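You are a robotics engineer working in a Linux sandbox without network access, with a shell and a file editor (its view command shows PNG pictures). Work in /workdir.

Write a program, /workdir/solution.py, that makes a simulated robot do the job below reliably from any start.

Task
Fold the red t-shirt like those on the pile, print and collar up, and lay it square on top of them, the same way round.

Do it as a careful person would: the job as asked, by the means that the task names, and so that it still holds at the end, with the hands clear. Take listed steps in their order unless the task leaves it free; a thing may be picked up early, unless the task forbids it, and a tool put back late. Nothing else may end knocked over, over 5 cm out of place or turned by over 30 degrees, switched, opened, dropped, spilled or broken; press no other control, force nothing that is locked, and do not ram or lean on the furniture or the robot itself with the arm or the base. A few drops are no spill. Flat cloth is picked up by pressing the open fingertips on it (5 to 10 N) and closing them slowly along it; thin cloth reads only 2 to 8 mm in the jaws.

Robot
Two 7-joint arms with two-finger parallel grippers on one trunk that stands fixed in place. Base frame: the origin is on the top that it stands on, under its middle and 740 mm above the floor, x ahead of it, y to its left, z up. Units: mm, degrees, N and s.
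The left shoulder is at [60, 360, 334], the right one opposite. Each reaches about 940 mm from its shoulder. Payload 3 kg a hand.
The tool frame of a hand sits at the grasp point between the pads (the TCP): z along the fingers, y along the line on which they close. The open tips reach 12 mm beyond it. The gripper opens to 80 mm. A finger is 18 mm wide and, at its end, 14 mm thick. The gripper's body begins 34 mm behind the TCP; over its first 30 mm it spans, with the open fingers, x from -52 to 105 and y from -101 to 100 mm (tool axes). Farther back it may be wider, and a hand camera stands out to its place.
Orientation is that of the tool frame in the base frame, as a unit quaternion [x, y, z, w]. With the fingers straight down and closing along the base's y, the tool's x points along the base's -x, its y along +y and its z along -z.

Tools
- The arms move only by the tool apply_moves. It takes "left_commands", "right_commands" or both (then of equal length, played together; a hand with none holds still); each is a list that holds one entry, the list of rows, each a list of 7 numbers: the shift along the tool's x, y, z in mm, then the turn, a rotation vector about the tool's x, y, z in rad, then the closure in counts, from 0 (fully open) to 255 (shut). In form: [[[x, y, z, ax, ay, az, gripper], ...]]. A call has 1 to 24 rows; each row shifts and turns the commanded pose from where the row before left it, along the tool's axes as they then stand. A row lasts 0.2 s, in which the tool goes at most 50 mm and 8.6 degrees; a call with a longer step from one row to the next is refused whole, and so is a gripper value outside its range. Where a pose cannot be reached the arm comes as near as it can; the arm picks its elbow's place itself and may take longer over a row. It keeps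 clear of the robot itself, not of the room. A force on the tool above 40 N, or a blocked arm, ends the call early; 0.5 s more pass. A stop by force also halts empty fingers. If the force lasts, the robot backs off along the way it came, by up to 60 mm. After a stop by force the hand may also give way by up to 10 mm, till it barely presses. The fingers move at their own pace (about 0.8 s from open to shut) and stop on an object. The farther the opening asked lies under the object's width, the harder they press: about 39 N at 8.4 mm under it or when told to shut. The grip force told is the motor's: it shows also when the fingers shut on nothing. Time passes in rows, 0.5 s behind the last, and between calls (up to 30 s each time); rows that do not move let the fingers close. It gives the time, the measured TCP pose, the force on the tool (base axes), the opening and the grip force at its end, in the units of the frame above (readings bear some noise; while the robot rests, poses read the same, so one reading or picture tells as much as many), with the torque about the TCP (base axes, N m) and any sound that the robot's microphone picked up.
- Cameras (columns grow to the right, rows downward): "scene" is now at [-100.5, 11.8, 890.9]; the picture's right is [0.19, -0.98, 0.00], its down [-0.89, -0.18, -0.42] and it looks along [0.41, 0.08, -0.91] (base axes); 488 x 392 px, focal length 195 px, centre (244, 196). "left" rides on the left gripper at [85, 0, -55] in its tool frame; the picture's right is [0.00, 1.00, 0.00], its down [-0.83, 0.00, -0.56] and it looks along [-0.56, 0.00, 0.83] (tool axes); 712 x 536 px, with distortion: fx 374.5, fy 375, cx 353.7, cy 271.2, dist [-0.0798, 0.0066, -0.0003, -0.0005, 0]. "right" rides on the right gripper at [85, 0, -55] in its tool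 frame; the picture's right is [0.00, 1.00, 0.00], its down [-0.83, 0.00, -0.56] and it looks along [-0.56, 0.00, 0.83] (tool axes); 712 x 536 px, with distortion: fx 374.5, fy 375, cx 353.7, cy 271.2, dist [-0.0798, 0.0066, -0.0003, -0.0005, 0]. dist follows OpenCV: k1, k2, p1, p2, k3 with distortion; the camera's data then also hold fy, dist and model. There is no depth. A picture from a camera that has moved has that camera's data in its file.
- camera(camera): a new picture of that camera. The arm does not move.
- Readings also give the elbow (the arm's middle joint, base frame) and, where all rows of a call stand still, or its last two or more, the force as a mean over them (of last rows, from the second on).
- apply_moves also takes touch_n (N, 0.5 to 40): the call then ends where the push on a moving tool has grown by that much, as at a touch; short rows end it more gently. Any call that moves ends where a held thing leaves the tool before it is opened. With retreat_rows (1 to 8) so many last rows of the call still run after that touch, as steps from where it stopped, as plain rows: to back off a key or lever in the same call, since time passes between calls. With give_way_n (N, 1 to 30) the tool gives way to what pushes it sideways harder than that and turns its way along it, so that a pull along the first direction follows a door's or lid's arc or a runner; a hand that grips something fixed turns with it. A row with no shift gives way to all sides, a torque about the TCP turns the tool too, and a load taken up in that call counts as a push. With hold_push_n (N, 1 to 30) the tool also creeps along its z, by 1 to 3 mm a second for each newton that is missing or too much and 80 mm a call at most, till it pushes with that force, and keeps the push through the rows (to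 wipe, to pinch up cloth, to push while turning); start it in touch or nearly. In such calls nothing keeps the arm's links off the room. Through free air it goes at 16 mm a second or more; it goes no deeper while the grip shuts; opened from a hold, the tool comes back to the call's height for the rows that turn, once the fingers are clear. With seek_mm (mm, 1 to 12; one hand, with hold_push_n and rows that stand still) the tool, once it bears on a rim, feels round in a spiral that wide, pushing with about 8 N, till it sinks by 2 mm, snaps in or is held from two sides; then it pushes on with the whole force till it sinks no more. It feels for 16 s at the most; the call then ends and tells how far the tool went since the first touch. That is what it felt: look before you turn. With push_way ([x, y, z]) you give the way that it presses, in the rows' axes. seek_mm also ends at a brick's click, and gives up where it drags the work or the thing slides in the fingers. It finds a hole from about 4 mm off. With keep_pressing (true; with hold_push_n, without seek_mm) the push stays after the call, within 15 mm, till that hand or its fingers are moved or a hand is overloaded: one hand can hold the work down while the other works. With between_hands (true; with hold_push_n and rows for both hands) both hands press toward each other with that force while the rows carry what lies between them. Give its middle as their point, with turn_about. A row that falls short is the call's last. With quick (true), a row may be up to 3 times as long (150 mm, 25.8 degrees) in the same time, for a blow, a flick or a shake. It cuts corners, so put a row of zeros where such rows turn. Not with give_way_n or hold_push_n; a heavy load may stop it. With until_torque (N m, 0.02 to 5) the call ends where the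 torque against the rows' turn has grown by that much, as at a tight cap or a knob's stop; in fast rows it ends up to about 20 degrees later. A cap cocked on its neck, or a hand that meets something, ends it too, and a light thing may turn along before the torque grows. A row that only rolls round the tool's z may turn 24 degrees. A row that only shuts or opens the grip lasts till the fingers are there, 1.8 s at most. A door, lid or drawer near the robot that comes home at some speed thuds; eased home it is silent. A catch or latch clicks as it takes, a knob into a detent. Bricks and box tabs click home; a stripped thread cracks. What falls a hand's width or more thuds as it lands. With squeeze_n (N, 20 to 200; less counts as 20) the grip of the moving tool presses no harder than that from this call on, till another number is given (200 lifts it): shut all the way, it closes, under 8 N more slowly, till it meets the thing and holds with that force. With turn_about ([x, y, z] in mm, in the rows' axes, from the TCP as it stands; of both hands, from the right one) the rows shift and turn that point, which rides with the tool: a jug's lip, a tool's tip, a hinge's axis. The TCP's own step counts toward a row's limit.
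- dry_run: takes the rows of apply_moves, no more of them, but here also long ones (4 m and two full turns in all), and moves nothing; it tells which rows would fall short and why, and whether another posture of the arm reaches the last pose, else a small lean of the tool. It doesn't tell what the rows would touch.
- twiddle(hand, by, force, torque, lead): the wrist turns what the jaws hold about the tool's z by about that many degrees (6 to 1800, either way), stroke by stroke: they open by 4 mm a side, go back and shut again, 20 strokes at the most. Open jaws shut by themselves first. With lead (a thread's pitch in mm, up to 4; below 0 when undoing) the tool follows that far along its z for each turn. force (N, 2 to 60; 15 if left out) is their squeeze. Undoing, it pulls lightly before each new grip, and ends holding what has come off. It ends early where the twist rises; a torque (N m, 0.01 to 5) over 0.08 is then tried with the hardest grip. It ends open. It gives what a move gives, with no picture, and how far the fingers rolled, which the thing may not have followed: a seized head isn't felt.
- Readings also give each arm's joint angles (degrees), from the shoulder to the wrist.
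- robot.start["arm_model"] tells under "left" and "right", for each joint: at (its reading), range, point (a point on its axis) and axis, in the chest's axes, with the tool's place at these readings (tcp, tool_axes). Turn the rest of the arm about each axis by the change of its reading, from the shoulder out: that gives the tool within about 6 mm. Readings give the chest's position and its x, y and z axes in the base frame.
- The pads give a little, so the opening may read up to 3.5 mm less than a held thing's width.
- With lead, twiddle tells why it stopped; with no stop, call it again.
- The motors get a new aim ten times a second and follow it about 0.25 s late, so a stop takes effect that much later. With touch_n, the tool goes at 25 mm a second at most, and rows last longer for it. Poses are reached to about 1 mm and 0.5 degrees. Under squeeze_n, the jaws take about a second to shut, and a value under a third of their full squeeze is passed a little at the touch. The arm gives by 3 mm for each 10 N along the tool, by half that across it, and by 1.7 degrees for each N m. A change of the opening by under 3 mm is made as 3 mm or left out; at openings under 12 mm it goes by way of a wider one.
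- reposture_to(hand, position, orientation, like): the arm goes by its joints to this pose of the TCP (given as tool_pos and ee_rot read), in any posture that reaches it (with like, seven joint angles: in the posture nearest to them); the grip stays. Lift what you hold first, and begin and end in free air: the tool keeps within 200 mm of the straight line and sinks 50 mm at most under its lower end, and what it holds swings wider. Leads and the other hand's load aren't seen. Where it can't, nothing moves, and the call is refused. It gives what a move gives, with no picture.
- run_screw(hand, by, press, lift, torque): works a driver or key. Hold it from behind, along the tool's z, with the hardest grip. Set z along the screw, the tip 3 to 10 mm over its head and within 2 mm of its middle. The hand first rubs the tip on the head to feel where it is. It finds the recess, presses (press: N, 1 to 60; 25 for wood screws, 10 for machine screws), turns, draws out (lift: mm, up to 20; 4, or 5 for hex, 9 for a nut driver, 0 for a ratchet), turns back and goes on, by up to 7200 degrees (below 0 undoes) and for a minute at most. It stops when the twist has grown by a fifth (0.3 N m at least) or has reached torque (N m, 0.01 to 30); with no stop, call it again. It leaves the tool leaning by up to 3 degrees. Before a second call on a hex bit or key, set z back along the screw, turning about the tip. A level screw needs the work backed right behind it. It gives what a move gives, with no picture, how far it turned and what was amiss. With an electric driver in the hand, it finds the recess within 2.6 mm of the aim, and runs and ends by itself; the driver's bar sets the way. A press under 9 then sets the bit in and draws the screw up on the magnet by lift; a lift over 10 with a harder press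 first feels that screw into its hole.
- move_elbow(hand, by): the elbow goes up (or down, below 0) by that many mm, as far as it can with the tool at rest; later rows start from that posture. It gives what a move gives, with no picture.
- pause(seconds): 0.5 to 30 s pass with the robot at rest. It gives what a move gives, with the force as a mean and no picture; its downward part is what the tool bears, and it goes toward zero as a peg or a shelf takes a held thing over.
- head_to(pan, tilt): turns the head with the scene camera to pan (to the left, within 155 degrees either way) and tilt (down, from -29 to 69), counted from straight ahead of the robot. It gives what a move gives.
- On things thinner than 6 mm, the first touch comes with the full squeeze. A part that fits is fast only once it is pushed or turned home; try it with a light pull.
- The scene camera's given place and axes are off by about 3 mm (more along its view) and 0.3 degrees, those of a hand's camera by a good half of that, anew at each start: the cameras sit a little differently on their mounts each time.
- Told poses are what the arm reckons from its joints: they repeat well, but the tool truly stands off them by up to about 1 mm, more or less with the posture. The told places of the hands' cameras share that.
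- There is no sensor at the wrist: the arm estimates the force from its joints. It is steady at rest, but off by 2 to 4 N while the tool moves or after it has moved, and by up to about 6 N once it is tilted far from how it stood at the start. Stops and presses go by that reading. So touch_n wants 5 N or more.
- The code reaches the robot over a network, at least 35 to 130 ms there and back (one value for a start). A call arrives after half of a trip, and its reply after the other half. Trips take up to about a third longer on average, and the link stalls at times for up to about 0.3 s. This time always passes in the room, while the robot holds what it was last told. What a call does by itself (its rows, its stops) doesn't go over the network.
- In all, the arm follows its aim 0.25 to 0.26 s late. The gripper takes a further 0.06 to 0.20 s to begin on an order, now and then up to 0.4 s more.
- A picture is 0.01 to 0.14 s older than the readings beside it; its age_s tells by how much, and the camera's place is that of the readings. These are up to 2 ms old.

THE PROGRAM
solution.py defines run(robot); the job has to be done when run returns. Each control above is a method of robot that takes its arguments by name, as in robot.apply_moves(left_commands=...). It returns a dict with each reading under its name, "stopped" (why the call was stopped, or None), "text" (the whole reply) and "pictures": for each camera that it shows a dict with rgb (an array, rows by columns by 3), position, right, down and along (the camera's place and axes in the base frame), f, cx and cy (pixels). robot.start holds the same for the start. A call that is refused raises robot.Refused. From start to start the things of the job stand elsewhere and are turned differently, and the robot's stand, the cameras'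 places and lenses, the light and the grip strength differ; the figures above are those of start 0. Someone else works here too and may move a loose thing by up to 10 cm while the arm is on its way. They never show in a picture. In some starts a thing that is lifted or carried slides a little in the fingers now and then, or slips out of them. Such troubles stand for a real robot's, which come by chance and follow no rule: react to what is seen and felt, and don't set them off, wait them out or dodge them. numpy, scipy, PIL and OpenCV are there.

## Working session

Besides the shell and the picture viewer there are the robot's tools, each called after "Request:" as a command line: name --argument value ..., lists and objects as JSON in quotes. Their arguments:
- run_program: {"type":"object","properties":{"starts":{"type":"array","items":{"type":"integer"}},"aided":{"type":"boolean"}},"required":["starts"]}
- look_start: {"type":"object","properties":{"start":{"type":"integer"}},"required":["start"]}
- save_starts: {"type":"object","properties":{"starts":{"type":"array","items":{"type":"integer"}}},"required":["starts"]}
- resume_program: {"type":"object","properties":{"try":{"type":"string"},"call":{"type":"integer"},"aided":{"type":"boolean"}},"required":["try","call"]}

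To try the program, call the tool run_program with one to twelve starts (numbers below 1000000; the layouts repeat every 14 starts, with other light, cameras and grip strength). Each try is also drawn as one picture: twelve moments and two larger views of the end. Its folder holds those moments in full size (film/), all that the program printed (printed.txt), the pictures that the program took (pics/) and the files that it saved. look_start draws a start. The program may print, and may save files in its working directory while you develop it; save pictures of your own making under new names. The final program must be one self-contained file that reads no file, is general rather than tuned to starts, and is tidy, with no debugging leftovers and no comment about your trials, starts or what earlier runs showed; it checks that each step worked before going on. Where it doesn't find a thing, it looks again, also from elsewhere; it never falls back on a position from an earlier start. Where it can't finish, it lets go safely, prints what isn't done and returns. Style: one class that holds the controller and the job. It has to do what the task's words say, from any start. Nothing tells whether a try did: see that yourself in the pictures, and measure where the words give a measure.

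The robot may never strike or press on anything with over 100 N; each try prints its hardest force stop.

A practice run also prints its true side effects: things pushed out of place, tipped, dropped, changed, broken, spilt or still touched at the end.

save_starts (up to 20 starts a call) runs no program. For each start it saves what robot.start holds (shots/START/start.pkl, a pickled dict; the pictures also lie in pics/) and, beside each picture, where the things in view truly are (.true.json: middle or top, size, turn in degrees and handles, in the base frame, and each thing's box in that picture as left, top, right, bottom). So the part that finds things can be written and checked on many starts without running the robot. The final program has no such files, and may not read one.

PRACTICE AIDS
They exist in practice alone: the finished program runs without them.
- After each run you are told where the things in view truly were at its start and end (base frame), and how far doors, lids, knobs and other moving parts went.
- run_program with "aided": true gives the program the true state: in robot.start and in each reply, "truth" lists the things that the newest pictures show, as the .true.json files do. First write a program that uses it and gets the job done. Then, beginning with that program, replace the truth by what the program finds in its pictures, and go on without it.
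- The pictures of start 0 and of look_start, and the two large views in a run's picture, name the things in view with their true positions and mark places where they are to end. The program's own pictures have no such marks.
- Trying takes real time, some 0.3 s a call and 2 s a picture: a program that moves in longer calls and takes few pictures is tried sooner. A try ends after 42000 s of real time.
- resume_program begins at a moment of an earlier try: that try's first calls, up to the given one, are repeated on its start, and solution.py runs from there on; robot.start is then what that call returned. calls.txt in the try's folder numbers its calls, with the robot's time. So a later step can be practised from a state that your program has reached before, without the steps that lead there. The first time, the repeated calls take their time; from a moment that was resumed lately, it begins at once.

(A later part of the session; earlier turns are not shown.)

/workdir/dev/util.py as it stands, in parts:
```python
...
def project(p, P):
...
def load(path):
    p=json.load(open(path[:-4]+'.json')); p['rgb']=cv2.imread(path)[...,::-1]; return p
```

View /tmp/m.png

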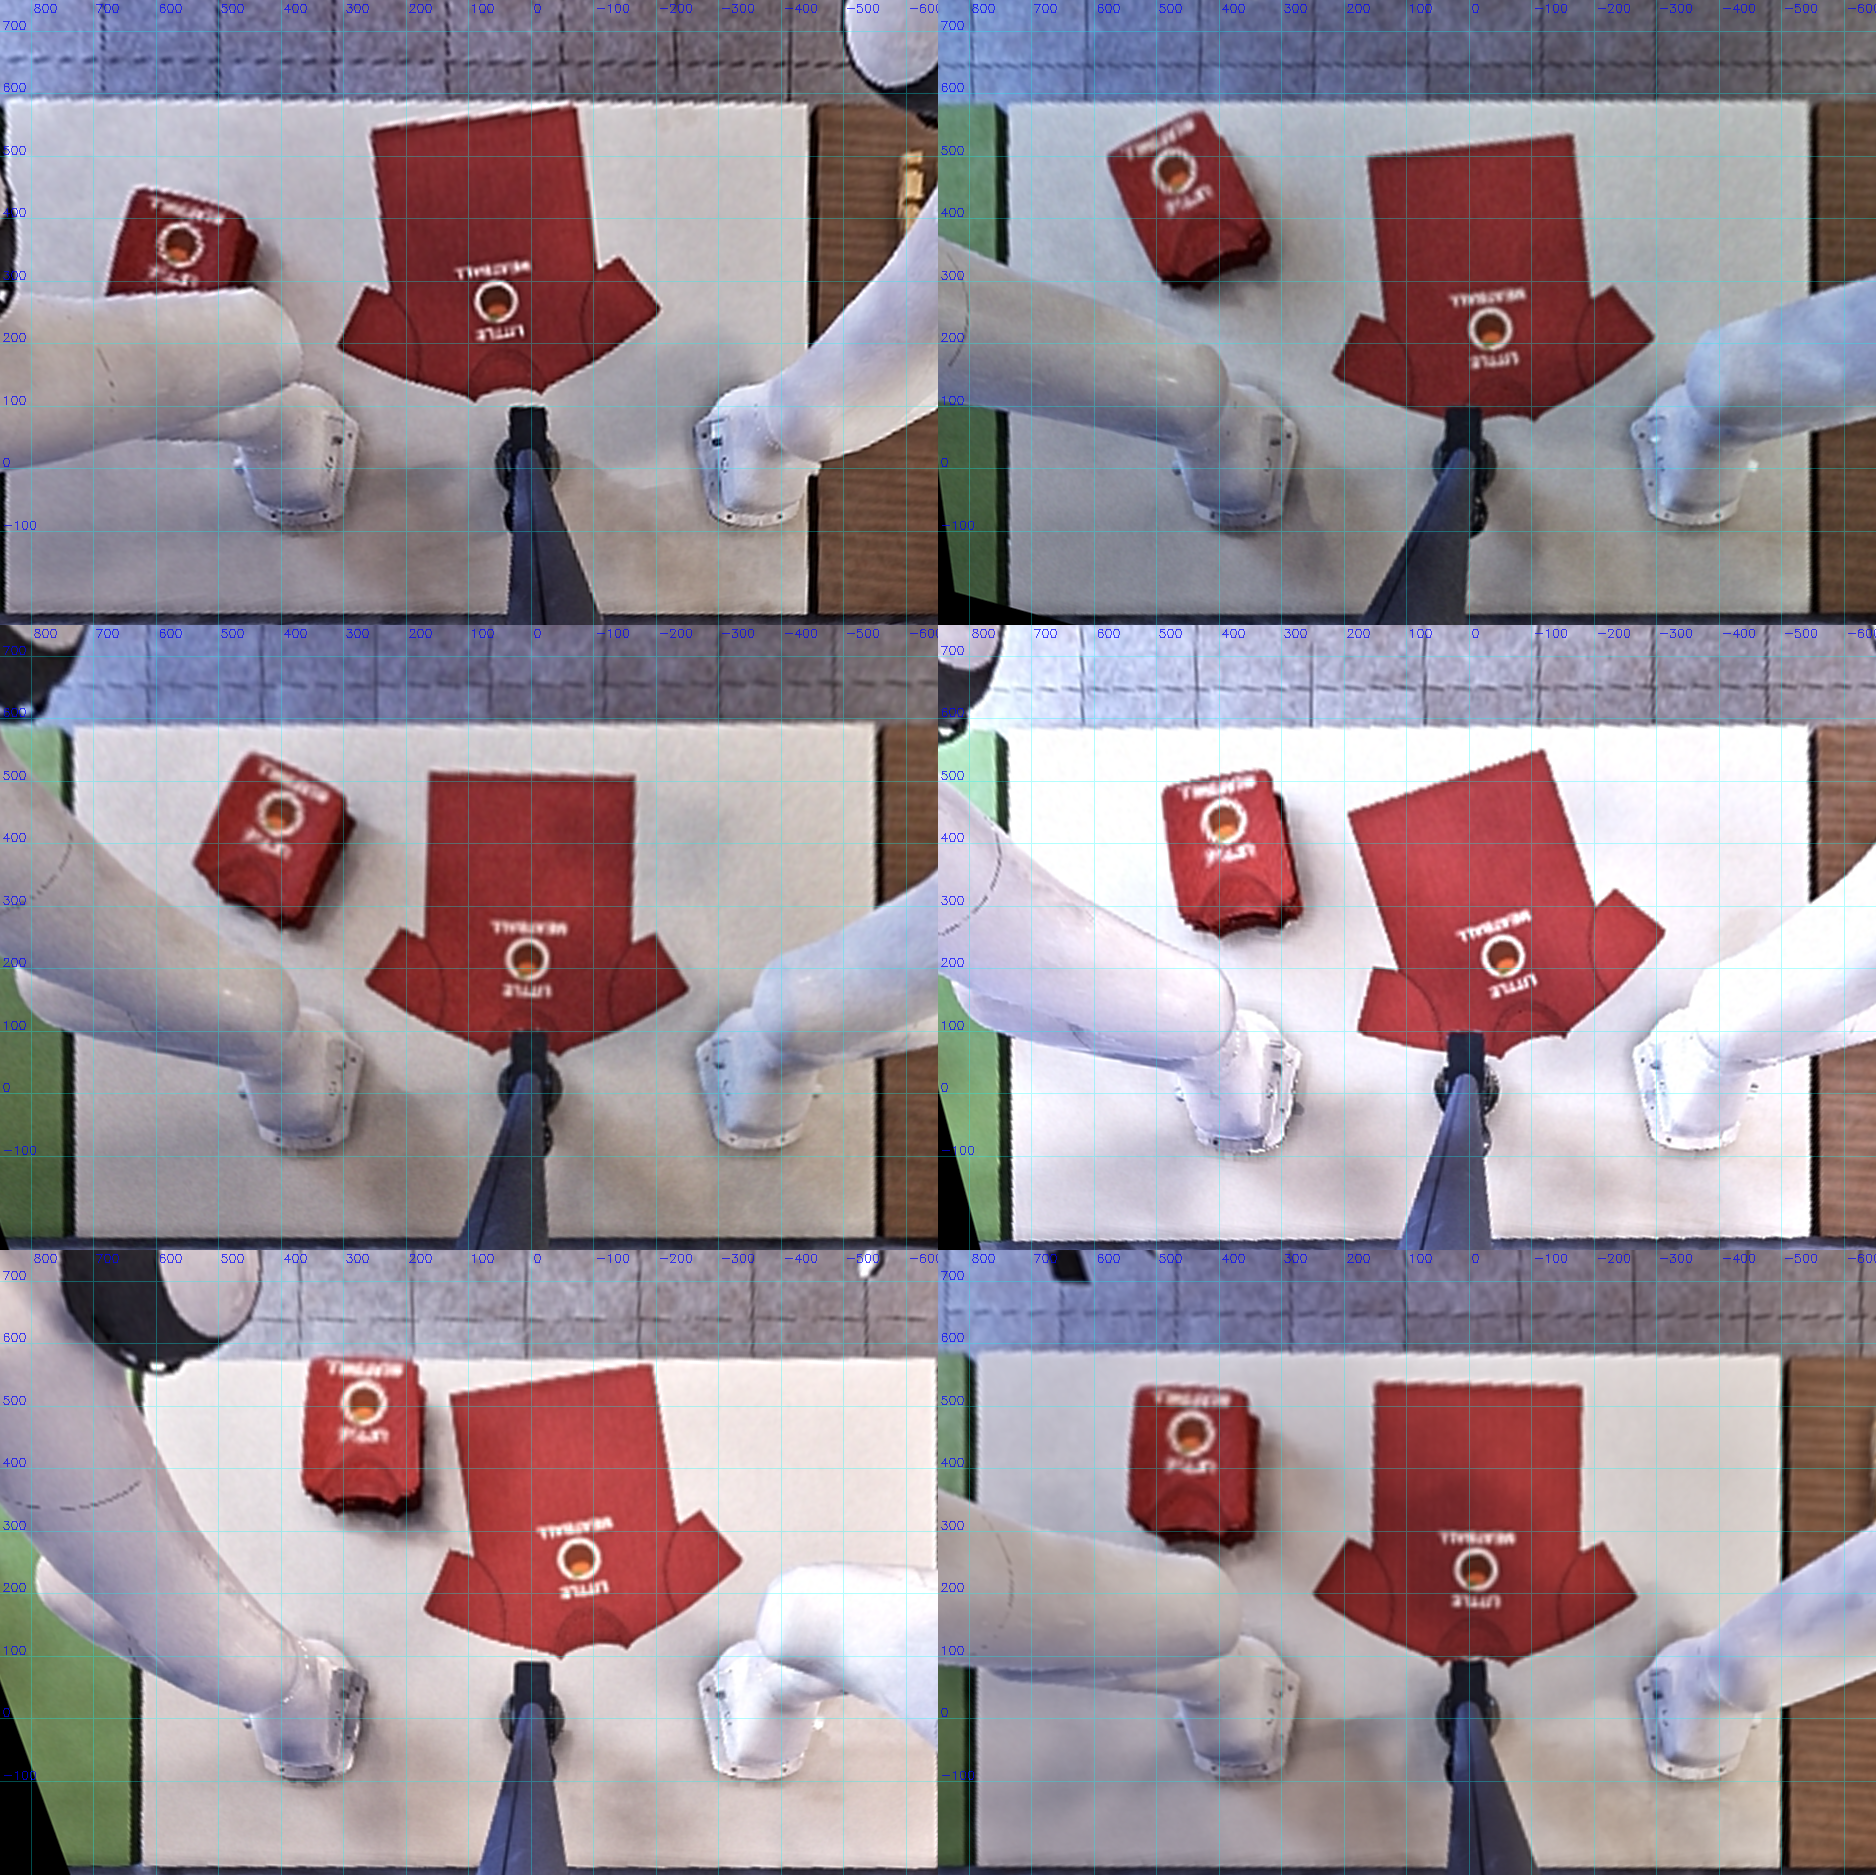

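Request:
look_start --start 11

```text
time: 0.0
left_tool_pos: [632.5, 4.3, 284.0]
left_ee_rot: [0.0, 1.0, 0.0, 0.0]
left_ft_force: [0.0, 0.0, 0.0]
left_ft_torque: [0.0, 0.0, 0.0]
left_finger_gap: 79.9
left_grip_force: 0.1
left_joint angles: [27.5, 24.4, 5.1, 92.1, -2.4, 63.6, 33.2]
left_elbow: [239.1, 259.1, 588.1]
right_tool_pos: [421.8, -389.9, 342.1]
right_ee_rot: [0.0, 1.0, 0.0, 0.0]
right_ft_force: [0.0, 0.0, 0.0]
right_ft_torque: [0.0, 0.0, 0.0]
right_finger_gap: 79.9
right_grip_force: 0.0
right_joint angles: [-4.5, -33.6, -0.2, 149.5, -0.2, 64.1, -4.6]
right_elbow: [-45.8, -352.0, 642.9]
chest position: [0.0, -0.0, 334.0]
chest axes: [[1.0, -0.0002, 0.0], [0.0002, 1.0, 0.0], [0.0, 0.0, 1.0]]
head pan, tilt: [-3.2, 65.0]
pictures: runs/002_start11/pics/000_scene.png, runs/002_start11/pics/000_right.png, runs/002_start11/pics/000_left.png
```

View /workdir/runs/002_start11/pics/000_scene.png

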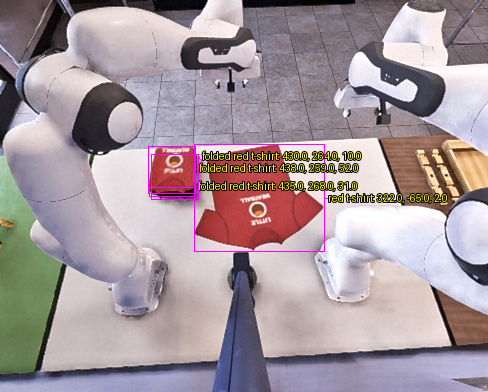

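```bash
cd /workdir; cat > dev/base.py <<'E'
import time
import numpy as np, cv2
from scipy.spatial.transform import Rotation as Rot, Slerp
HANDS=("left","right")
def down(yaw, tilt=0.0, roll=0.0):
    return Rot.from_euler('z',yaw,degrees=True)*Rot.from_quat([0,1,0,0])*Rot.from_euler('y',tilt,degrees=True)*Rot.from_euler('x',roll,degrees=True)
def counts(gap): return float(np.clip(255*(1-gap/80.0),0,255))
class Base:
    def __init__(s,robot):
        s.r=robot; s.last=robot.start; s.t0=time.time()
        s.gap={h:(0.0 if s.last[h+'_grip_force']>5 else s.last[h+'_finger_gap']) for h in HANDS}
        s.truth=robot.start.get('truth')
    def pos(s,h): return np.array(s.last[h+'_tool_pos'],float)
    def rot(s,h): return Rot.from_quat(s.last[h+'_ee_rot'])
    def log(s,tag):
        l=s.last
        print(f"[{l['time']:.1f} {time.time()-s.t0:.0f}s] {tag}", *[f"{h[0]}: {l[h+'_tool_pos']} F{l[h+'_ft_force']} gap {l[h+'_finger_gap']} gf {l[h+'_grip_force']} |" for h in HANDS], l['stopped'] or '')
    def rows(s,h,path):
        p,R=s.pos(h),s.rot(h); out=[]
        for q,Q,g in path:
            out.append([*map(float,R.inv().apply(q-p)),*map(float,(R.inv()*Q).as_rotvec()),counts(g)]); p,R=q,Q
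        return out
    def play(s,paths,tag='',**kw):
        n=len(next(iter(paths.values())))
        for i in range(0,n,24):
            cmd={h+'_commands':[s.rows(h,p[i:i+24])] for h,p in paths.items()}
            s.last=s.r.apply_moves(**cmd,**kw)
            for h,p in paths.items(): s.gap[h]=p[i:i+24][-1][2]
            s.log(tag)
            if s.last['stopped']: return False
        return True
    def go(s,goals,step=40,turn=8,n=1,hold=0,tag='go',**kw):
        G={}
        for h,(p,R,g) in goals.items():
            p=s.pos(h) if p is None else np.array(p,float); R=s.rot(h) if R is None else R; g=s.gap[h] if g is None else g
            G[h]=(p,R,g)
            n=max(n,int(np.ceil(np.linalg.norm(p-s.pos(h))/step)),int(np.ceil(np.degrees((s.rot(h).inv()*R).magnitude())/turn)))
        paths={}
        for h,(p,R,g) in G.items():
            p0,R0,g0=s.pos(h),s.rot(h),s.gap[h]; w=(R0.inv()*R).as_rotvec()
            paths[h]=[(p0+(p-p0)*t,R0*Rot.from_rotvec(w*t),g0+(g-g0)*t) for t in list(np.arange(1,n+1)/n)+[1.0]*hold]
        return s.play(paths,tag,**kw)
    def shot(s,*cams):
        for c in cams:
            r=s.r.camera(camera=c)
            if 'truth' in r:
                for t in (r['truth']['things'] if isinstance(r['truth'],dict) else r['truth']):
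                    if t['name']=='red t-shirt' and c=='scene': print('   truth',t)
        return r['pictures'][c]
    def things(s):
        t=s.truth
        return t['things'] if isinstance(t,dict) and 'things' in t else t
E
cat > dev/e1.py <<'E'
def run(robot):
    b=Base(robot)
    print(b.truth)
    sh=[t for t in b.things() if t['name']=='red t-shirt'][0]
    c=np.array(sh['own_corners'])[:,:2]; hem=(c[0]+c[1])/2; neck=np.array(sh['neck'][:2])
    u=(hem-neck)/np.linalg.norm(hem-neck); v=np.array([-u[1],u[0]]); yaw=np.degrees(np.arctan2(u[1],u[0]))
    P=lambda a,c,z: np.array([*(hem-u*a+v*c),z])
    b.go({'left':([400,417,250],down(0,-30),None),'right':([450,-100,300],down(90),None)})
    print(b.last['text'], list(b.last['pictures']))
    b.shot('left')
    b.go({'left':([350,300,200],down(-90),None),'right':([420,-20,300],down(179),None)})
    b.shot('right','scene')
    b.go({'left':(P(395,92,100),down(yaw-179),40),'right':(P(25,92,100),down(yaw+179),40)})
    print(b.last['text'])
    b.go({'left':(P(395,92,25),None,40),'right':(P(25,92,25),None,40)})
    for h in HANDS:
        b.go({h:(b.pos(h)-[0,0,18],None,None)},step=2,touch_n=5,tag='touch')
        print(b.last['text'])
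        b.go({h:(None,None,None)},n=4,hold_push_n=7,tag='press')
        b.shot(h)
        b.go({h:(None,None,0)},n=10,hold=3,hold_push_n=7,tag='close')
        print(b.last['text'])
        b.shot(h)
    b.go({h:(b.pos(h)+[0,0,80],None,None) for h in HANDS},step=15)
    b.shot('scene','left','right')
    b.go({h:(b.pos(h)+[0,-60,90],None,None) for h in HANDS},step=15)
    b.shot('scene','left','right')
E
cat dev/base.py dev/e1.py > solution.py
```

```text
(no output)
```

Request:
run_program --starts '[13]' --aided true

```text
start 13: the program ran to its end; ended at 34 s after 25 calls; force stops 0; side effects: pressed on wall front with the arm or base; picture: runs/003_start13/film.png
truly, at the start (base frame, mm): red t-shirt middle [302.0, -14.0, 2.0], its own corners (two of the hem, then the upper outer ends) [[531.0, -183.0, 2.0], [535.0, 150.0, 2.0], [190.0, 240.0, 3.0], [186.0, -264.0, 2.0]], the middle of its top edge [99.0, -11.0, 2.0], 100% lying open; folded red t-shirt middle [383.0, 417.0, 52.0], turned 87.0 degrees; folded red t-shirt middle [379.0, 426.0, 31.0], turned 88.0 degrees; folded red t-shirt middle [374.0, 422.0, 10.0], turned 85.0 degrees
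truly, at the end (base frame, mm): red t-shirt middle [302.0, -14.0, 2.0], its own corners (two of the hem, then the upper outer ends) [[531.0, -183.0, 2.0], [535.0, 150.0, 2.0], [190.0, 240.0, 3.0], [186.0, -264.0, 2.0]], the middle of its top edge [99.0, -11.0, 2.0], 100% lying open; folded red t-shirt middle [383.0, 417.0, 52.0], turned 87.0 degrees; folded red t-shirt middle [379.0, 426.0, 31.0], turned 88.0 degrees; folded red t-shirt middle [374.0, 422.0, 10.0], turned 85.0 degrees
ce: 0.1
right_joint angles: [40.1, 9.0, 3.7, 127.6, -0.9, 43.6, -134.2]
right_elbow: [156.1, -272.1, 633.0]
right joints allow a turn about the tool's z of: [260.0, -70.0]
chest position: [0.1, -0.1, 334.2]
chest axes: [[1.0, 0.0, 0.0], [0.0, 1.0, 0.0], [0.0, 0.0, 1.0]]
head pan, tilt: [8.6, 67.0]
hardest press of base, trunk or arm so far: 256 N
stops so far: 2
[24.5 17s] press l: [300.5, 227.0, 106.4] F[-0.5, 1.0, 1.2] gap 0.0 gf 19.3 | r: [451.0, 15.5, 192.9] F[0.1, 0.4, 1.0] gap 40.2 gf 0.1 | 
[29.0 20s] close l: [300.5, 227.0, 106.4] F[-0.4, 1.0, 1.2] gap 0.0 gf 19.4 | r: [450.9, 14.9, 148.5] F[0.3, -0.6, 1.3] gap 0.0 gf 18.8 | 
time: 29.0
left_tool_pos: [300.5, 227.0, 106.4]
left_ee_rot: [0.836, 0.549, -0.005, 0.001]
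left_ft_force: [-0.4, 1.0, 1.2]
left_mean force: [-0.43, 1.01, 1.22]
left_ft_torque: [-0.17, -0.22, 0.21]
left_finger_gap: 0.0
left_grip_force: 19.4
left_joint angles: [-32.8, -61.9, 88.9, 170.8, 84.3, 63.0, -135.9]
left_elbow: [-129.0, 140.1, 484.0]
right_tool_pos: [450.9, 14.9, 148.5]
right_ee_rot: [1.0, -0.01, -0.002, 0.003]
right_ft_force: [0.3, -0.6, 1.3]
right_mean force: [0.27, -0.35, 0.38]
right_ft_torque: [0.13, -0.03, 0.08]
right_finger_gap: 0.0
right_grip_force: 18.8
right_joint angles: [39.8, 15.2, 4.0, 128.8, -1.9, 36.4, -133.6]
right_elbow: [181.0, -251.9, 618.0]
right joints allow a turn about the tool's z of: [290.0, -80.0]
chest position: [0.1, -0.1, 334.2]
chest axes: [[1.0, 0.0, 0.0], [0.0, 1.0, 0.0], [0.0, 0.0, 1.0]]
head pan, tilt: [8.6, 67.0]
hardest press of base, trunk or arm so far: 256 N
stops so far: 2
[30.9 22s] go l: [299.8, 227.4, 186.5] F[0.5, 0.6, -2.1] gap 0.0 gf 19.4 | r: [450.1, 14.4, 228.9] F[0.9, -1.0, -1.1] gap 0.0 gf 19.9 | 
   truth {'name': 'red t-shirt', 'centre': [302.0, -14.0, 2.0], 'corners': [[531.0, -183.0, 2.0], [535.0, 150.0, 2.0], [190.0, 240.0, 3.0], [186.0, -264.0, 2.0]], 'top_z': 9.0, 'own_corners': [[531.0, -183.0, 2.0], [535.0, 150.0, 2.0], [190.0, 240.0, 3.0], [186.0, -264.0, 2.0]], 'lies_open': 1.0, 'neck': [99.0, -11.0, 2.0]}
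[33.4 25s] go l: [300.6, 167.6, 276.3] F[0.3, -0.1, 0.0] gap 0.0 gf 19.4 | r: [449.6, -46.0, 318.1] F[1.1, 0.1, -0.9] gap 0.0 gf 19.6 | 
   truth {'name': 'red t-shirt', 'centre': [302.0, -14.0, 2.0], 'corners': [[531.0, -183.0, 2.0], [535.0, 150.0, 2.0], [190.0, 240.0, 3.0], [186.0, -264.0, 2.0]], 'top_z': 9.0, 'own_corners': [[531.0, -183.0, 2.0], [535.0, 150.0, 2.0], [190.0, 240.0, 3.0], [186.0, -264.0, 2.0]], 'lies_open': 1.0, 'neck': [99.0, -11.0, 2.0]}
```

```bash
cd /workdir; head -90 runs/003_start13/printed.txt | cut -c1-400; ls -R runs/003_start13; cat runs/003_start13/calls.txt | cut -c1-200
```

```text
[{'name': 'red t-shirt', 'centre': [302.0, -14.0, 2.0], 'corners': [[531.0, -183.0, 2.0], [535.0, 150.0, 2.0], [190.0, 240.0, 3.0], [186.0, -264.0, 2.0]], 'top_z': 9.0, 'own_corners': [[531.0, -183.0, 2.0], [535.0, 150.0, 2.0], [190.0, 240.0, 3.0], [186.0, -264.0, 2.0]], 'lies_open': 1.0, 'neck': [99.0, -11.0, 2.0]}, {'name': 'folded red t-shirt', 'centre': [383.0, 417.0, 52.0], 'size': [189.0, 22
[3.1 2s] go l: [399.6, 417.1, 249.5] F[-0.1, 2.0, 1.5] gap 80.0 gf 0.0 | r: [449.6, -99.9, 299.9] F[0.0, -0.2, -1.5] gap 80.0 gf 0.1 | 
time: 3.1
left_tool_pos: [399.6, 417.1, 249.5]
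left_ee_rot: [-0.001, 0.965, 0.002, 0.26]
left_ft_force: [-0.1, 2.0, 1.5]
left_ft_torque: [-0.29, 0.04, -0.09]
left_finger_gap: 80.0
left_grip_force: 0.0
left_joint angles: [-45.0, -53.1, 49.2, 173.8, 77.7, 37.3, -61.6]
left_elbow: [-50.9, 160.0, 566.9]
right_tool_pos: [449.6, -99.9, 299.9]
right_ee_rot: [0.708, -0.706, -0.001, 0.001]
right_ft_force: [0.0, -0.2, -1.5]
right_ft_torque: [0.04, -0.05, 0.01]
right_finger_gap: 80.0
right_grip_force: 0.1
right_joint angles: [29.9, -11.3, 3.7, 136.3, 1.0, 55.1, -57.2]
right_elbow: [74.1, -346.0, 659.9]
left joints allow a turn about the tool's z of: [140.0, -180.0]
right joints allow a turn about the tool's z of: [180.0, -150.0]
chest position: [0.1, -0.1, 334.2]
chest axes: [[1.0, -0.0001, 0.0], [0.0001, 1.0, 0.0], [0.0, 0.0, 1.0]]
head pan, tilt: [8.6, 67.0] []
[6.2 5s] go l: [349.7, 299.3, 201.2] F[0.3, 4.2, 0.0] gap 80.0 gf 0.0 | r: [420.7, -20.2, 299.1] F[-0.7, -0.7, -0.8] gap 80.0 gf 0.1 | 
   truth {'name': 'red t-shirt', 'centre': [302.0, -14.0, 2.0], 'corners': [[531.0, -183.0, 2.0], [535.0, 150.0, 2.0], [190.0, 240.0, 3.0], [186.0, -264.0, 2.0]], 'top_z': 9.0, 'own_corners': [[531.0, -183.0, 2.0], [535.0, 150.0, 2.0], [190.0, 240.0, 3.0], [186.0, -264.0, 2.0]], 'lies_open': 1.0, 'neck': [99.0, -11.0, 2.0]}
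[9.6 7s] go l: [301.3, 240.0, 170.5] F[0.4, 1.6, -0.8] gap 63.0 gf 0.2 | r: [445.5, 7.4, 242.8] F[0.9, -1.2, -1.6] gap 63.2 gf 0.0 | stopped in row 5 (left hand): the arm was blocked (upper arm on something outside); the commanded pose is now the measured one
time: 9.6
left_tool_pos: [301.3, 240.0, 170.5]
left_ee_rot: [0.843, 0.538, 0.001, -0.004]
left_ft_force: [0.4, 1.6, -0.8]
left_ft_torque: [-0.39, -0.11, 0.23]
left_finger_gap: 63.0
left_grip_force: 0.2
left_joint angles: [-26.7, -68.7, 71.7, 172.3, 68.6, 71.4, -133.8]
left_elbow: [-158.7, 162.0, 473.0]
right_tool_pos: [445.5, 7.4, 242.8]
right_ee_rot: [1.0, -0.011, -0.001, 0.002]
right_ft_force: [0.9, -1.2, -1.6]
right_ft_torque: [0.05, 0.12, -0.07]
right_finger_gap: 63.2
right_grip_force: 0.0
right_joint angles: [40.2, 3.9, 3.5, 127.8, -0.4, 48.5, -134.8]
right_elbow: [135.9, -289.0, 643.9]
left joints allow a turn about the tool's z of: [80.0, -220.0]
right joints allow a turn about the tool's z of: [250.0, -70.0]
the left upper arm leant on something, up to 198 N
chest position: [0.1, -0.1, 334.2]
chest axes: [[1.0, 0.0, 0.0], [0.0, 1.0, 0.0], [0.0, 0.0, 1.0]]
head pan, tilt: [8.6, 67.0]
hardest press of base, trunk or arm so far: 194 N
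stops so far: 1
stopped in row 5 (left hand): the arm was blocked (upper arm on something outside); the commanded pose is now the measured one
[12.3 9s] go l: [301.1, 227.0, 156.0] F[-2.4, 2.0, 1.3] gap 40.0 gf 0.1 | r: [451.1, 15.3, 222.4] F[1.4, -0.2, 0.2] gap 40.2 gf 0.0 | stopped in row 2 (left hand): the arm was blocked (upper arm on something outside); the commanded pose is now the measured one
[14.7 10s] touch l: [301.3, 227.0, 138.4] F[0.4, 1.1, -1.0] gap 40.0 gf 0.0 | r: [451.1, 15.3, 222.3] F[1.4, -0.1, 0.2] gap 40.2 gf 0.1 | 
time: 14.7
left_tool_pos: [301.3, 227.0, 138.4]
left_ee_rot: [0.836, 0.549, -0.005, 0.002]
left_ft_force: [0.4, 1.1, -1.0]
left_ft_torque: [-0.32, 0.11, 0.18]
left_finger_gap: 40.0
left_grip_force: 0.0
left_joint angles: [-28.9, -65.7, 80.5, 171.4, 77.2, 67.8, -133.3]
left_elbow: [-147.8, 152.0, 477.0]
right_tool_pos: [451.1, 15.3, 222.3]
right_ee_rot: [1.0, -0.011, -0.001, 0.002]
right_ft_force: [1.4, -0.1, 0.2]
right_ft_torque: [0.01, 0.04, 0.0]
right_finger_gap: 40.2
right_grip_force: 0.1
right_joint angles: [40.3, 7.2, 3.6, 126.9, -0.7, 46.1, -134.4]
right_elbow: [149.2, -278.1, 637.0]
left joints allow a turn about the tool's z of: [80.0, -250.0]
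chest position: [0.1, -0.1, 334.2]
chest axes: [[1.0, 0.0, 0.0], [0.0, 1.0, 0.0], [0.0, 0.0, 1.0]]
head pan, tilt: [8.6, 67.0]
hardest press of base, trunk or arm so far: 256 N
stops so far: 2
[16.1 11s] press l: [301.2, 227.0, 130.5] F[-1.2, -0.8, 1.3] gap 40.0 gf 0.0 | r: [451.1, 15.3, 222.3] F[1.3, -0.1, 0.3] gap 40.2 gf 0.1 | 
[20.6 14s] close l: [300.6, 227.0, 106.4] F[-0.4, 1.0, 1.2] gap 0.0 gf 20.0 | r: [451.1, 15.3, 222.3] F[1.4, -0.1, 0.1] gap 40.2 gf 0.0 | 
time: 20.6
left_tool_pos: [300.6, 227.0, 106.4]
left_ee_rot: [0.836, 0.549, -0.005, 0.001]
left_ft_force: [-0.4, 1.0, 1.2]
left_mean force: [0.53, 1.22, 0.53]
left_ft_torque: [-0.17, -0.2, 0.22]
left_finger_gap: 0.0
left_grip_force: 20.0
left_joint angles: [-32.8, -61.9, 88.9, 170.8, 84.3, 63.0, -135.9]
left_elbow: [-129.0, 140.1, 484.0]
runs/003_start13:
calls.txt
film
film.png
pics
printed.txt
solution.py

runs/003_start13/film:
00_0s.png
01_6s.png
02_6s.png
03_6s.png
04_12s.png
05_21s.png
06_21s.png
07_29s.png
08_31s.png
09_34s.png
10_34s.png
11_34s.png

runs/003_start13/pics:
000_left.json
000_left.png
000_right.json
000_right.png
000_scene.json
000_scene.png
002_left.json
002_left.png
005_right.json
005_right.png
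006_scene.json
006_scene.png
012_left.json
012_left.png
015_left.json
015_left.png
018_right.json
018_right.png
021_right.json
021_right.png
023_scene.json
023_scene.png
024_left.json
024_left.png
025_right.json
025_right.png
027_scene.json
027_scene.png
028_left.json
028_left.png
029_right.json
029_right.png
1 3.1 s apply_moves
2 3.2 s camera
3 6.2 s apply_moves
4 6.3 s camera
5 6.4 s camera
6 9.6 s apply_moves
7 12.3 s apply_moves
8 14.7 s apply_moves
9 16.1 s apply_moves
10 16.2 s camera
11 20.6 s apply_moves
12 20.7 s camera
13 23.1 s apply_moves
14 24.5 s apply_moves
15 24.6 s camera
16 29.0 s apply_moves
17 29.1 s camera
18 30.9 s apply_moves
19 31.0 s camera
20 31.1 s camera
21 31.2 s camera
22 33.4 s apply_moves
23 33.5 s camera
24 33.6 s camera
25 33.7 s camera
```

View /workdir/runs/003_start13/film.png

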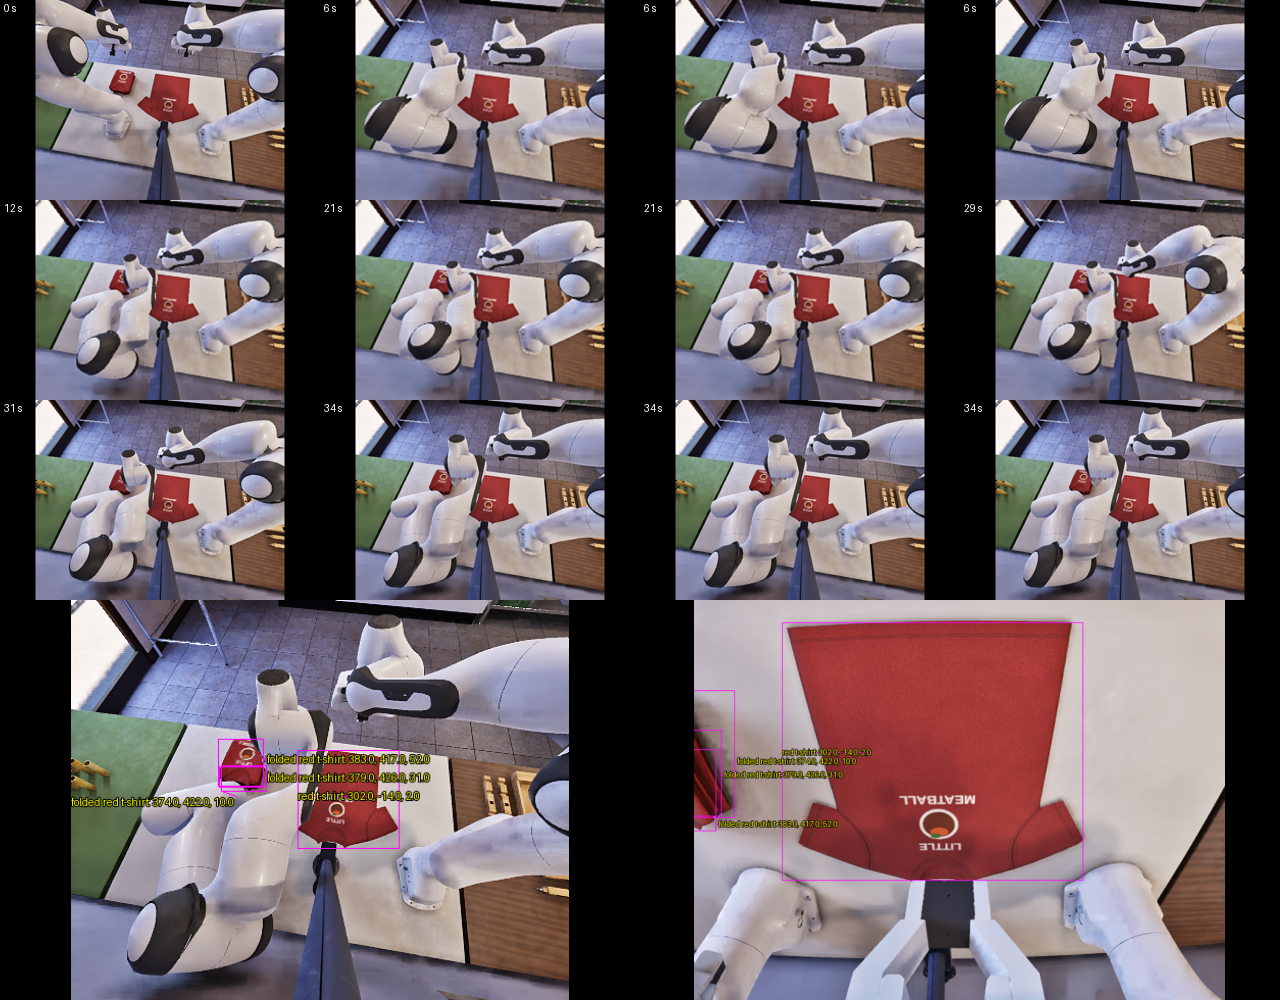

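```bash
cd /workdir; cat > dev/mont.py <<'E'
import sys, cv2, numpy as np, glob, os
def mont(files,cols=3,w=640,out='/tmp/m.png'):
    ims=[]
    for f in files:
        m=cv2.imread(f) if isinstance(f,str) else f
        if isinstance(f,str) and 'scene' in f and m.shape[1]<500: m=m[80:290,90:370]
        m=cv2.resize(m,(w,w*3//4),interpolation=cv2.INTER_CUBIC)
        if isinstance(f,str): cv2.putText(m,os.path.basename(f),(5,20),0,.6,(0,255,255),2)
        ims.append(m)
    while len(ims)%cols: ims.append(ims[0]*0)
    cv2.imwrite(out,np.vstack([np.hstack(ims[i:i+cols]) for i in range(0,len(ims),cols)]))
if __name__=='__main__':
    d=sorted(glob.glob('runs/%s*'%sys.argv[1]))[-1]
    fs=sorted(glob.glob(d+'/pics/*.png'))
    lo=int(sys.argv[2]) if len(sys.argv)>2 else 1; hi=int(sys.argv[3]) if len(sys.argv)>3 else 9999
    fs=[f for f in fs if lo<=int(os.path.basename(f).split('_')[0])<=hi]
    if len(sys.argv)>4: fs=[f for f in fs if any(k in f for k in sys.argv[4].split(','))]
    cols=2 if len(fs)<=4 else 3 if len(fs)<=9 else 4
    mont(fs,cols,{2:640,3:520,4:400}[cols])
E
python3 dev/mont.py 003 1 12
```

```text
(no output)
```

View /tmp/m.png

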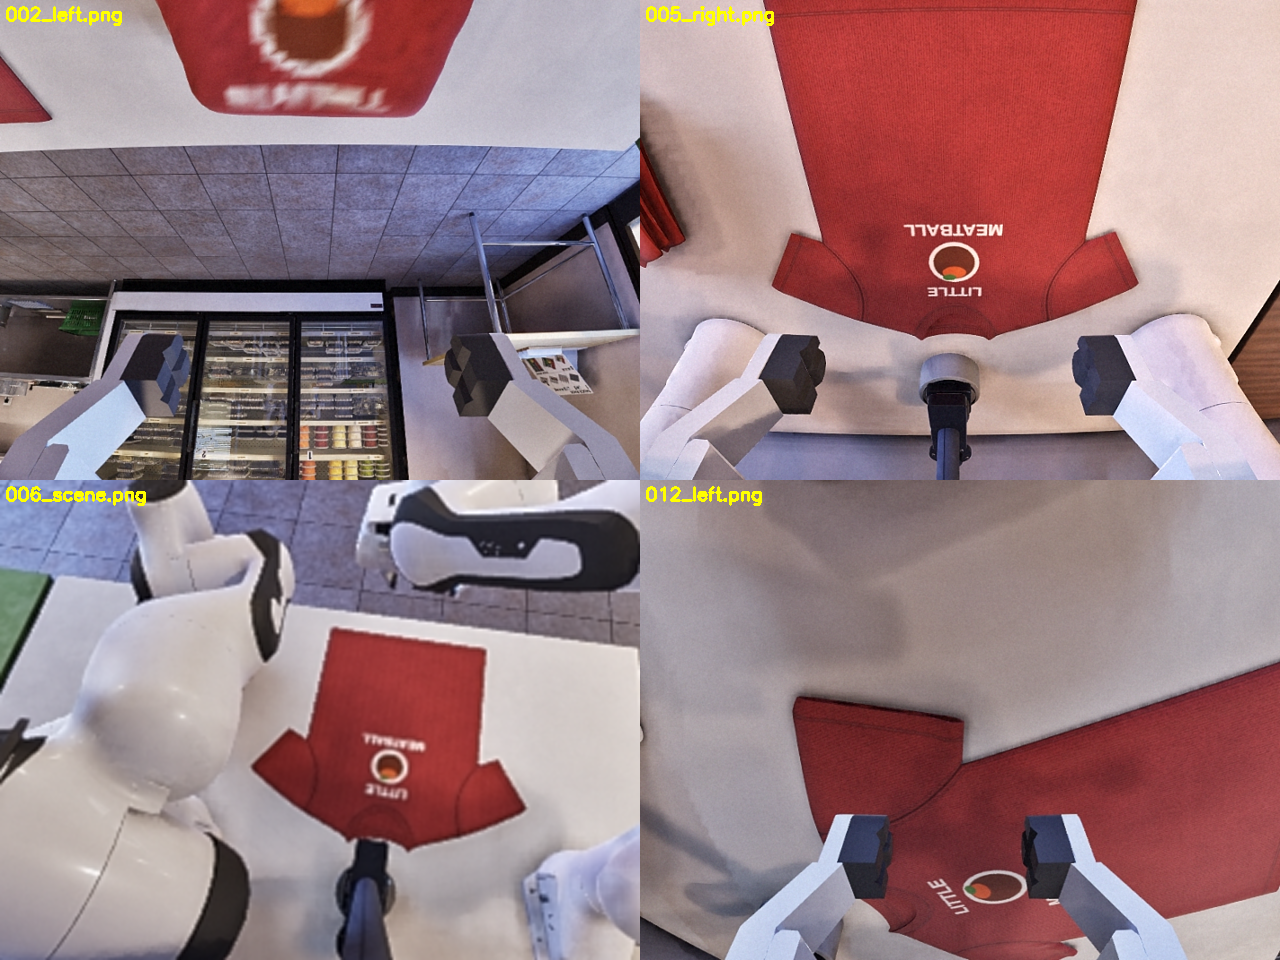

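```bash
cd /workdir; cat > dev/kin.py <<'E'
import numpy as np, pickle
from scipy.spatial.transform import Rotation as Rot
from scipy.optimize import least_squares
M=pickle.load(open('/workdir/shots/0/start.pkl','rb'))['arm_model']
def fk(h,q):
    m=M[h]; R=np.eye(3); t=np.zeros(3); pts=[]
    for a,p,q0,qi in zip(m['axis'],m['point'],m['at'],q):
        p=np.array(p); pts.append(R@p+t+[0,0,334])
        Ri=Rot.from_rotvec(np.array(a)*np.radians(qi-q0)).as_matrix()
        t=t+R@(p-Ri@p); R=R@Ri
    return R@np.array(m['tcp'])+t+[0,0,334], R@np.array(m['tool_axes']).T, np.array(pts)
def ik(h,p,R,q0=None,j3=0):
    m=M[h]
    if q0 is None:
        sg=1 if h=='left' else -1
        az=np.degrees(np.arctan2(p[1]-360*sg,p[0]-60)); y=R.apply([0,1,0]); yaw=np.degrees(np.arctan2(-y[0],y[1]))
        j1=-sg*az; j7=(sg*yaw+j1+225)%360-225
        q0=[j1,10,0,130,0,40,j7]
    def f(q):
        t,Q,_=fk(h,q); return np.r_[t-p,300*(Rot.from_matrix(Q)*R.inv()).as_rotvec(),0.3*(q[2]-j3)]
    r=least_squares(f,q0); return r.x, fk(h,r.x)[2]
E
python3 -c "
import sys; sys.path.insert(0,'dev')
from kin import *; from base import down
np.set_printoptions(precision=0,suppress=True,linewidth=200)
print(fk('left',[-26.7, -68.7, 71.7, 172.3, 68.6, 71.4, -133.8]))
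for p in [(155,-59,12),(155,-59,200),(155,-59,380),(155,40,12),(155,40,200),(155,40,380),(400,417,250),(450,360,300),(450,360,70),(400,360,70),(400,360,300),(300,95,12),(300,95,250)]:
    q,P=ik('left',np.array(p),down(-173)); print(p,q,P[3],P[4])
from util import *
a=load('runs/003_start13/pics/005_right.png'); 
im=cv2.resize(a['rgb'][360:536,270:430,::-1],None,fx=4,fy=4,interpolation=cv2.INTER_CUBIC)
for z in range(0,400,50):
  for x in (0,50):
    u=(project(a,[x,0,z])-[270,360])*4; cv2.circle(im,(int(u[0]),int(u[1])),3,(0,255,0) if x else (255,0,0),-1); cv2.putText(im,str(z),(int(u[0])+(10 if x else -40),int(u[1])),0,.5,(0,255,0) if x else (255,0,0))
b=cv2.resize(cv2.imread('runs/003_start13/pics/012_left.png')[210:386,160:400],None,fx=4,fy=4,interpolation=cv2.INTER_CUBIC)
cv2.imwrite('/tmp/m.png',np.hstack([im,b]))
"
```

```text
(array([301., 240., 171.]), array([[ 0.,  1., -0.],
       [ 1., -0.,  0.],
       [ 0., -0., -1.]]), array([[  60.,  360.,  334.],
       [  60.,  360.,  334.],
       [-203.,  228.,  449.],
       [-159.,  162.,  473.],
       [ 218.,  210.,  378.],
       [ 218.,  210.,  378.],
       [ 301.,  240.,  271.]]))
(155, -59, 12) [ 77.  24.  -0. 147.  -0.   8. -96.] [106. 159. 588.] [136.  27. 219.]
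(155, -59, 200) [ 77.  -8.  -0. 150.  -0.  38. -96.] [ 69. 321. 658.] [136.  27. 407.]
(155, -59, 380) [ 77. -23.   0. 135.  -0.  68. -96.] [ 50. 404. 658.] [136.  27. 587.]
(155, 40, 12) [  73.   19.    0.  164.   -0.   -3. -100.] [111. 187. 606.] [130. 124. 219.]
(155, 40, 200) [  73.  -25.   -0.  166.    0.   39. -100.] [ 43. 416. 655.] [130. 124. 407.]
(155, 40, 380) [  73.  -41.    0.  149.    0.   72. -100.] [ 19. 499. 627.] [130. 124. 587.]
(400, 417, 250) [ -10.  -30.    0.  161.    0.   49. -183.] [-25. 346. 649.] [313. 402. 457.]
(450, 360, 300) [  -0.  -26.    0.  150.    0.   56. -173.] [ -2. 360. 655.] [362. 360. 507.]
(450, 360, 70) [  -0.   10.    0.  157.    0.   13. -173.] [194. 360. 632.] [362. 360. 277.]
(400, 360, 70) [  -0.    5.   -0.  166.    0.    9. -173.] [168. 360. 642.] [312. 360. 277.]
(400, 360, 300) [  -0.  -36.    0.  158.    0.   58. -173.] [-58. 360. 639.] [312. 360. 507.]
(300, 95, 12) [  48.   20.    0.  160.    0.    0. -125.] [185. 222. 603.] [241. 160. 219.]
(300, 95, 250) [  48.  -27.   -0.  159.    0.   48. -125.] [ 12. 413. 653.] [241. 160. 457.]
```

View /tmp/m.png

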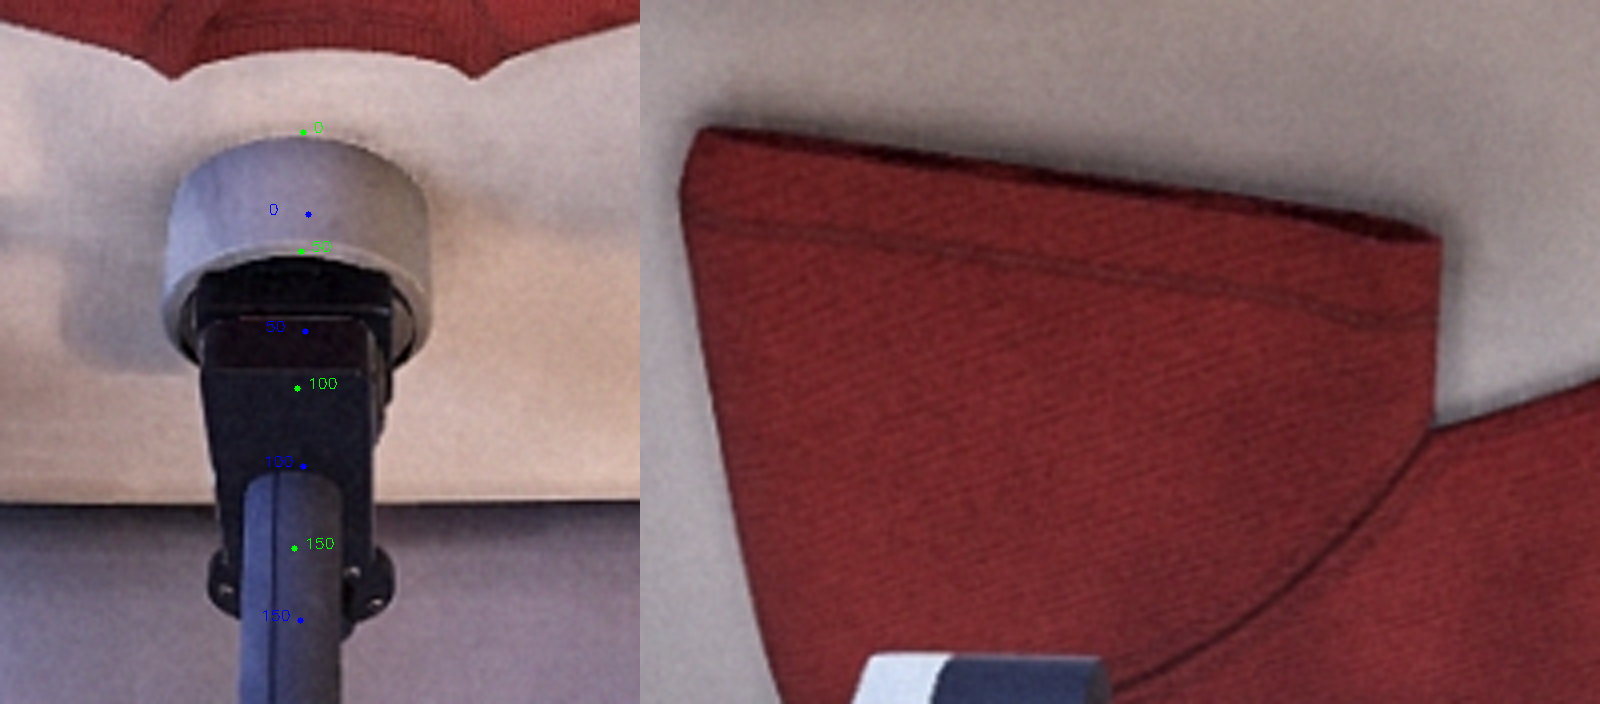

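```bash
cd /workdir; python3 - <<'E'
s=open('dev/base.py').read()
s=s.replace("            if s.last['stopped']: return False\n","            if s.last['stopped']:\n                if 'touch_n' not in kw: print(s.last['text']); raise RuntimeError('stopped')\n                return False\n")
s=s.replace("gf {l[h+'_grip_force']} |","gf {l[h+'_grip_force']} j{np.round(l[h+'_joint angles']).astype(int).tolist()} ex {l[h+'_elbow'][0]:.0f} |")
s=s.replace("print('   truth',t)","print('   truth',{k:t[k] for k in t if k not in('name','box')})")
s+='''
    def frame(s):
        sh=[t for t in s.things() if t['name']=='red t-shirt'][0]
        c=np.array(sh['own_corners'])[:,:2]; hem=(c[0]+c[1])/2; neck=np.array(sh['neck'][:2])
        u=(hem-neck)/np.linalg.norm(hem-neck); v=np.array([-u[1],u[0]]); yaw=np.degrees(np.arctan2(u[1],u[0]))
        return (lambda a,c,z: np.array([*(hem-u*a+v*c),z])),yaw
'''
open('dev/base.py','w').write(s)
E
cat > dev/e1.py <<'E'
def run(robot):
    b=Base(robot)
    P,yaw=b.frame()
    b.go({'left':([480,300,200],down(-150),None),'right':([560,-150,200],down(170),None)})
    b.go({'left':([250,20,150],down(yaw-180),None),'right':([560,-100,200],down(yaw+180),None)})
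    b.go({'left':(P(405,-92,80),None,40),'right':(P(25,-92,80),None,40)})
    b.shot('scene')
    b.go({'left':(P(405,-92,25),None,40),'right':(P(25,-92,25),None,40)},step=20)
    for h in HANDS:
        b.go({h:(b.pos(h)-[0,0,18],None,None)},step=2,touch_n=5,tag='touch')
        b.go({h:(None,None,None)},n=4,hold_push_n=7,tag='press')
        b.shot(h)
        b.go({h:(None,None,0)},n=10,hold=3,hold_push_n=7,tag='close')
        b.shot(h)
    print(b.last['text'])
    b.go({h:(b.pos(h)+[0,0,60],None,None) for h in HANDS},step=15)
    b.shot('scene','left','right')
    b.go({'left':(P(405,20,190),None,None),'right':(P(25,20,190),None,None)},step=15)
    b.shot('scene','left','right')
E
cat dev/base.py dev/e1.py > solution.py
```

```text
(no output)
```

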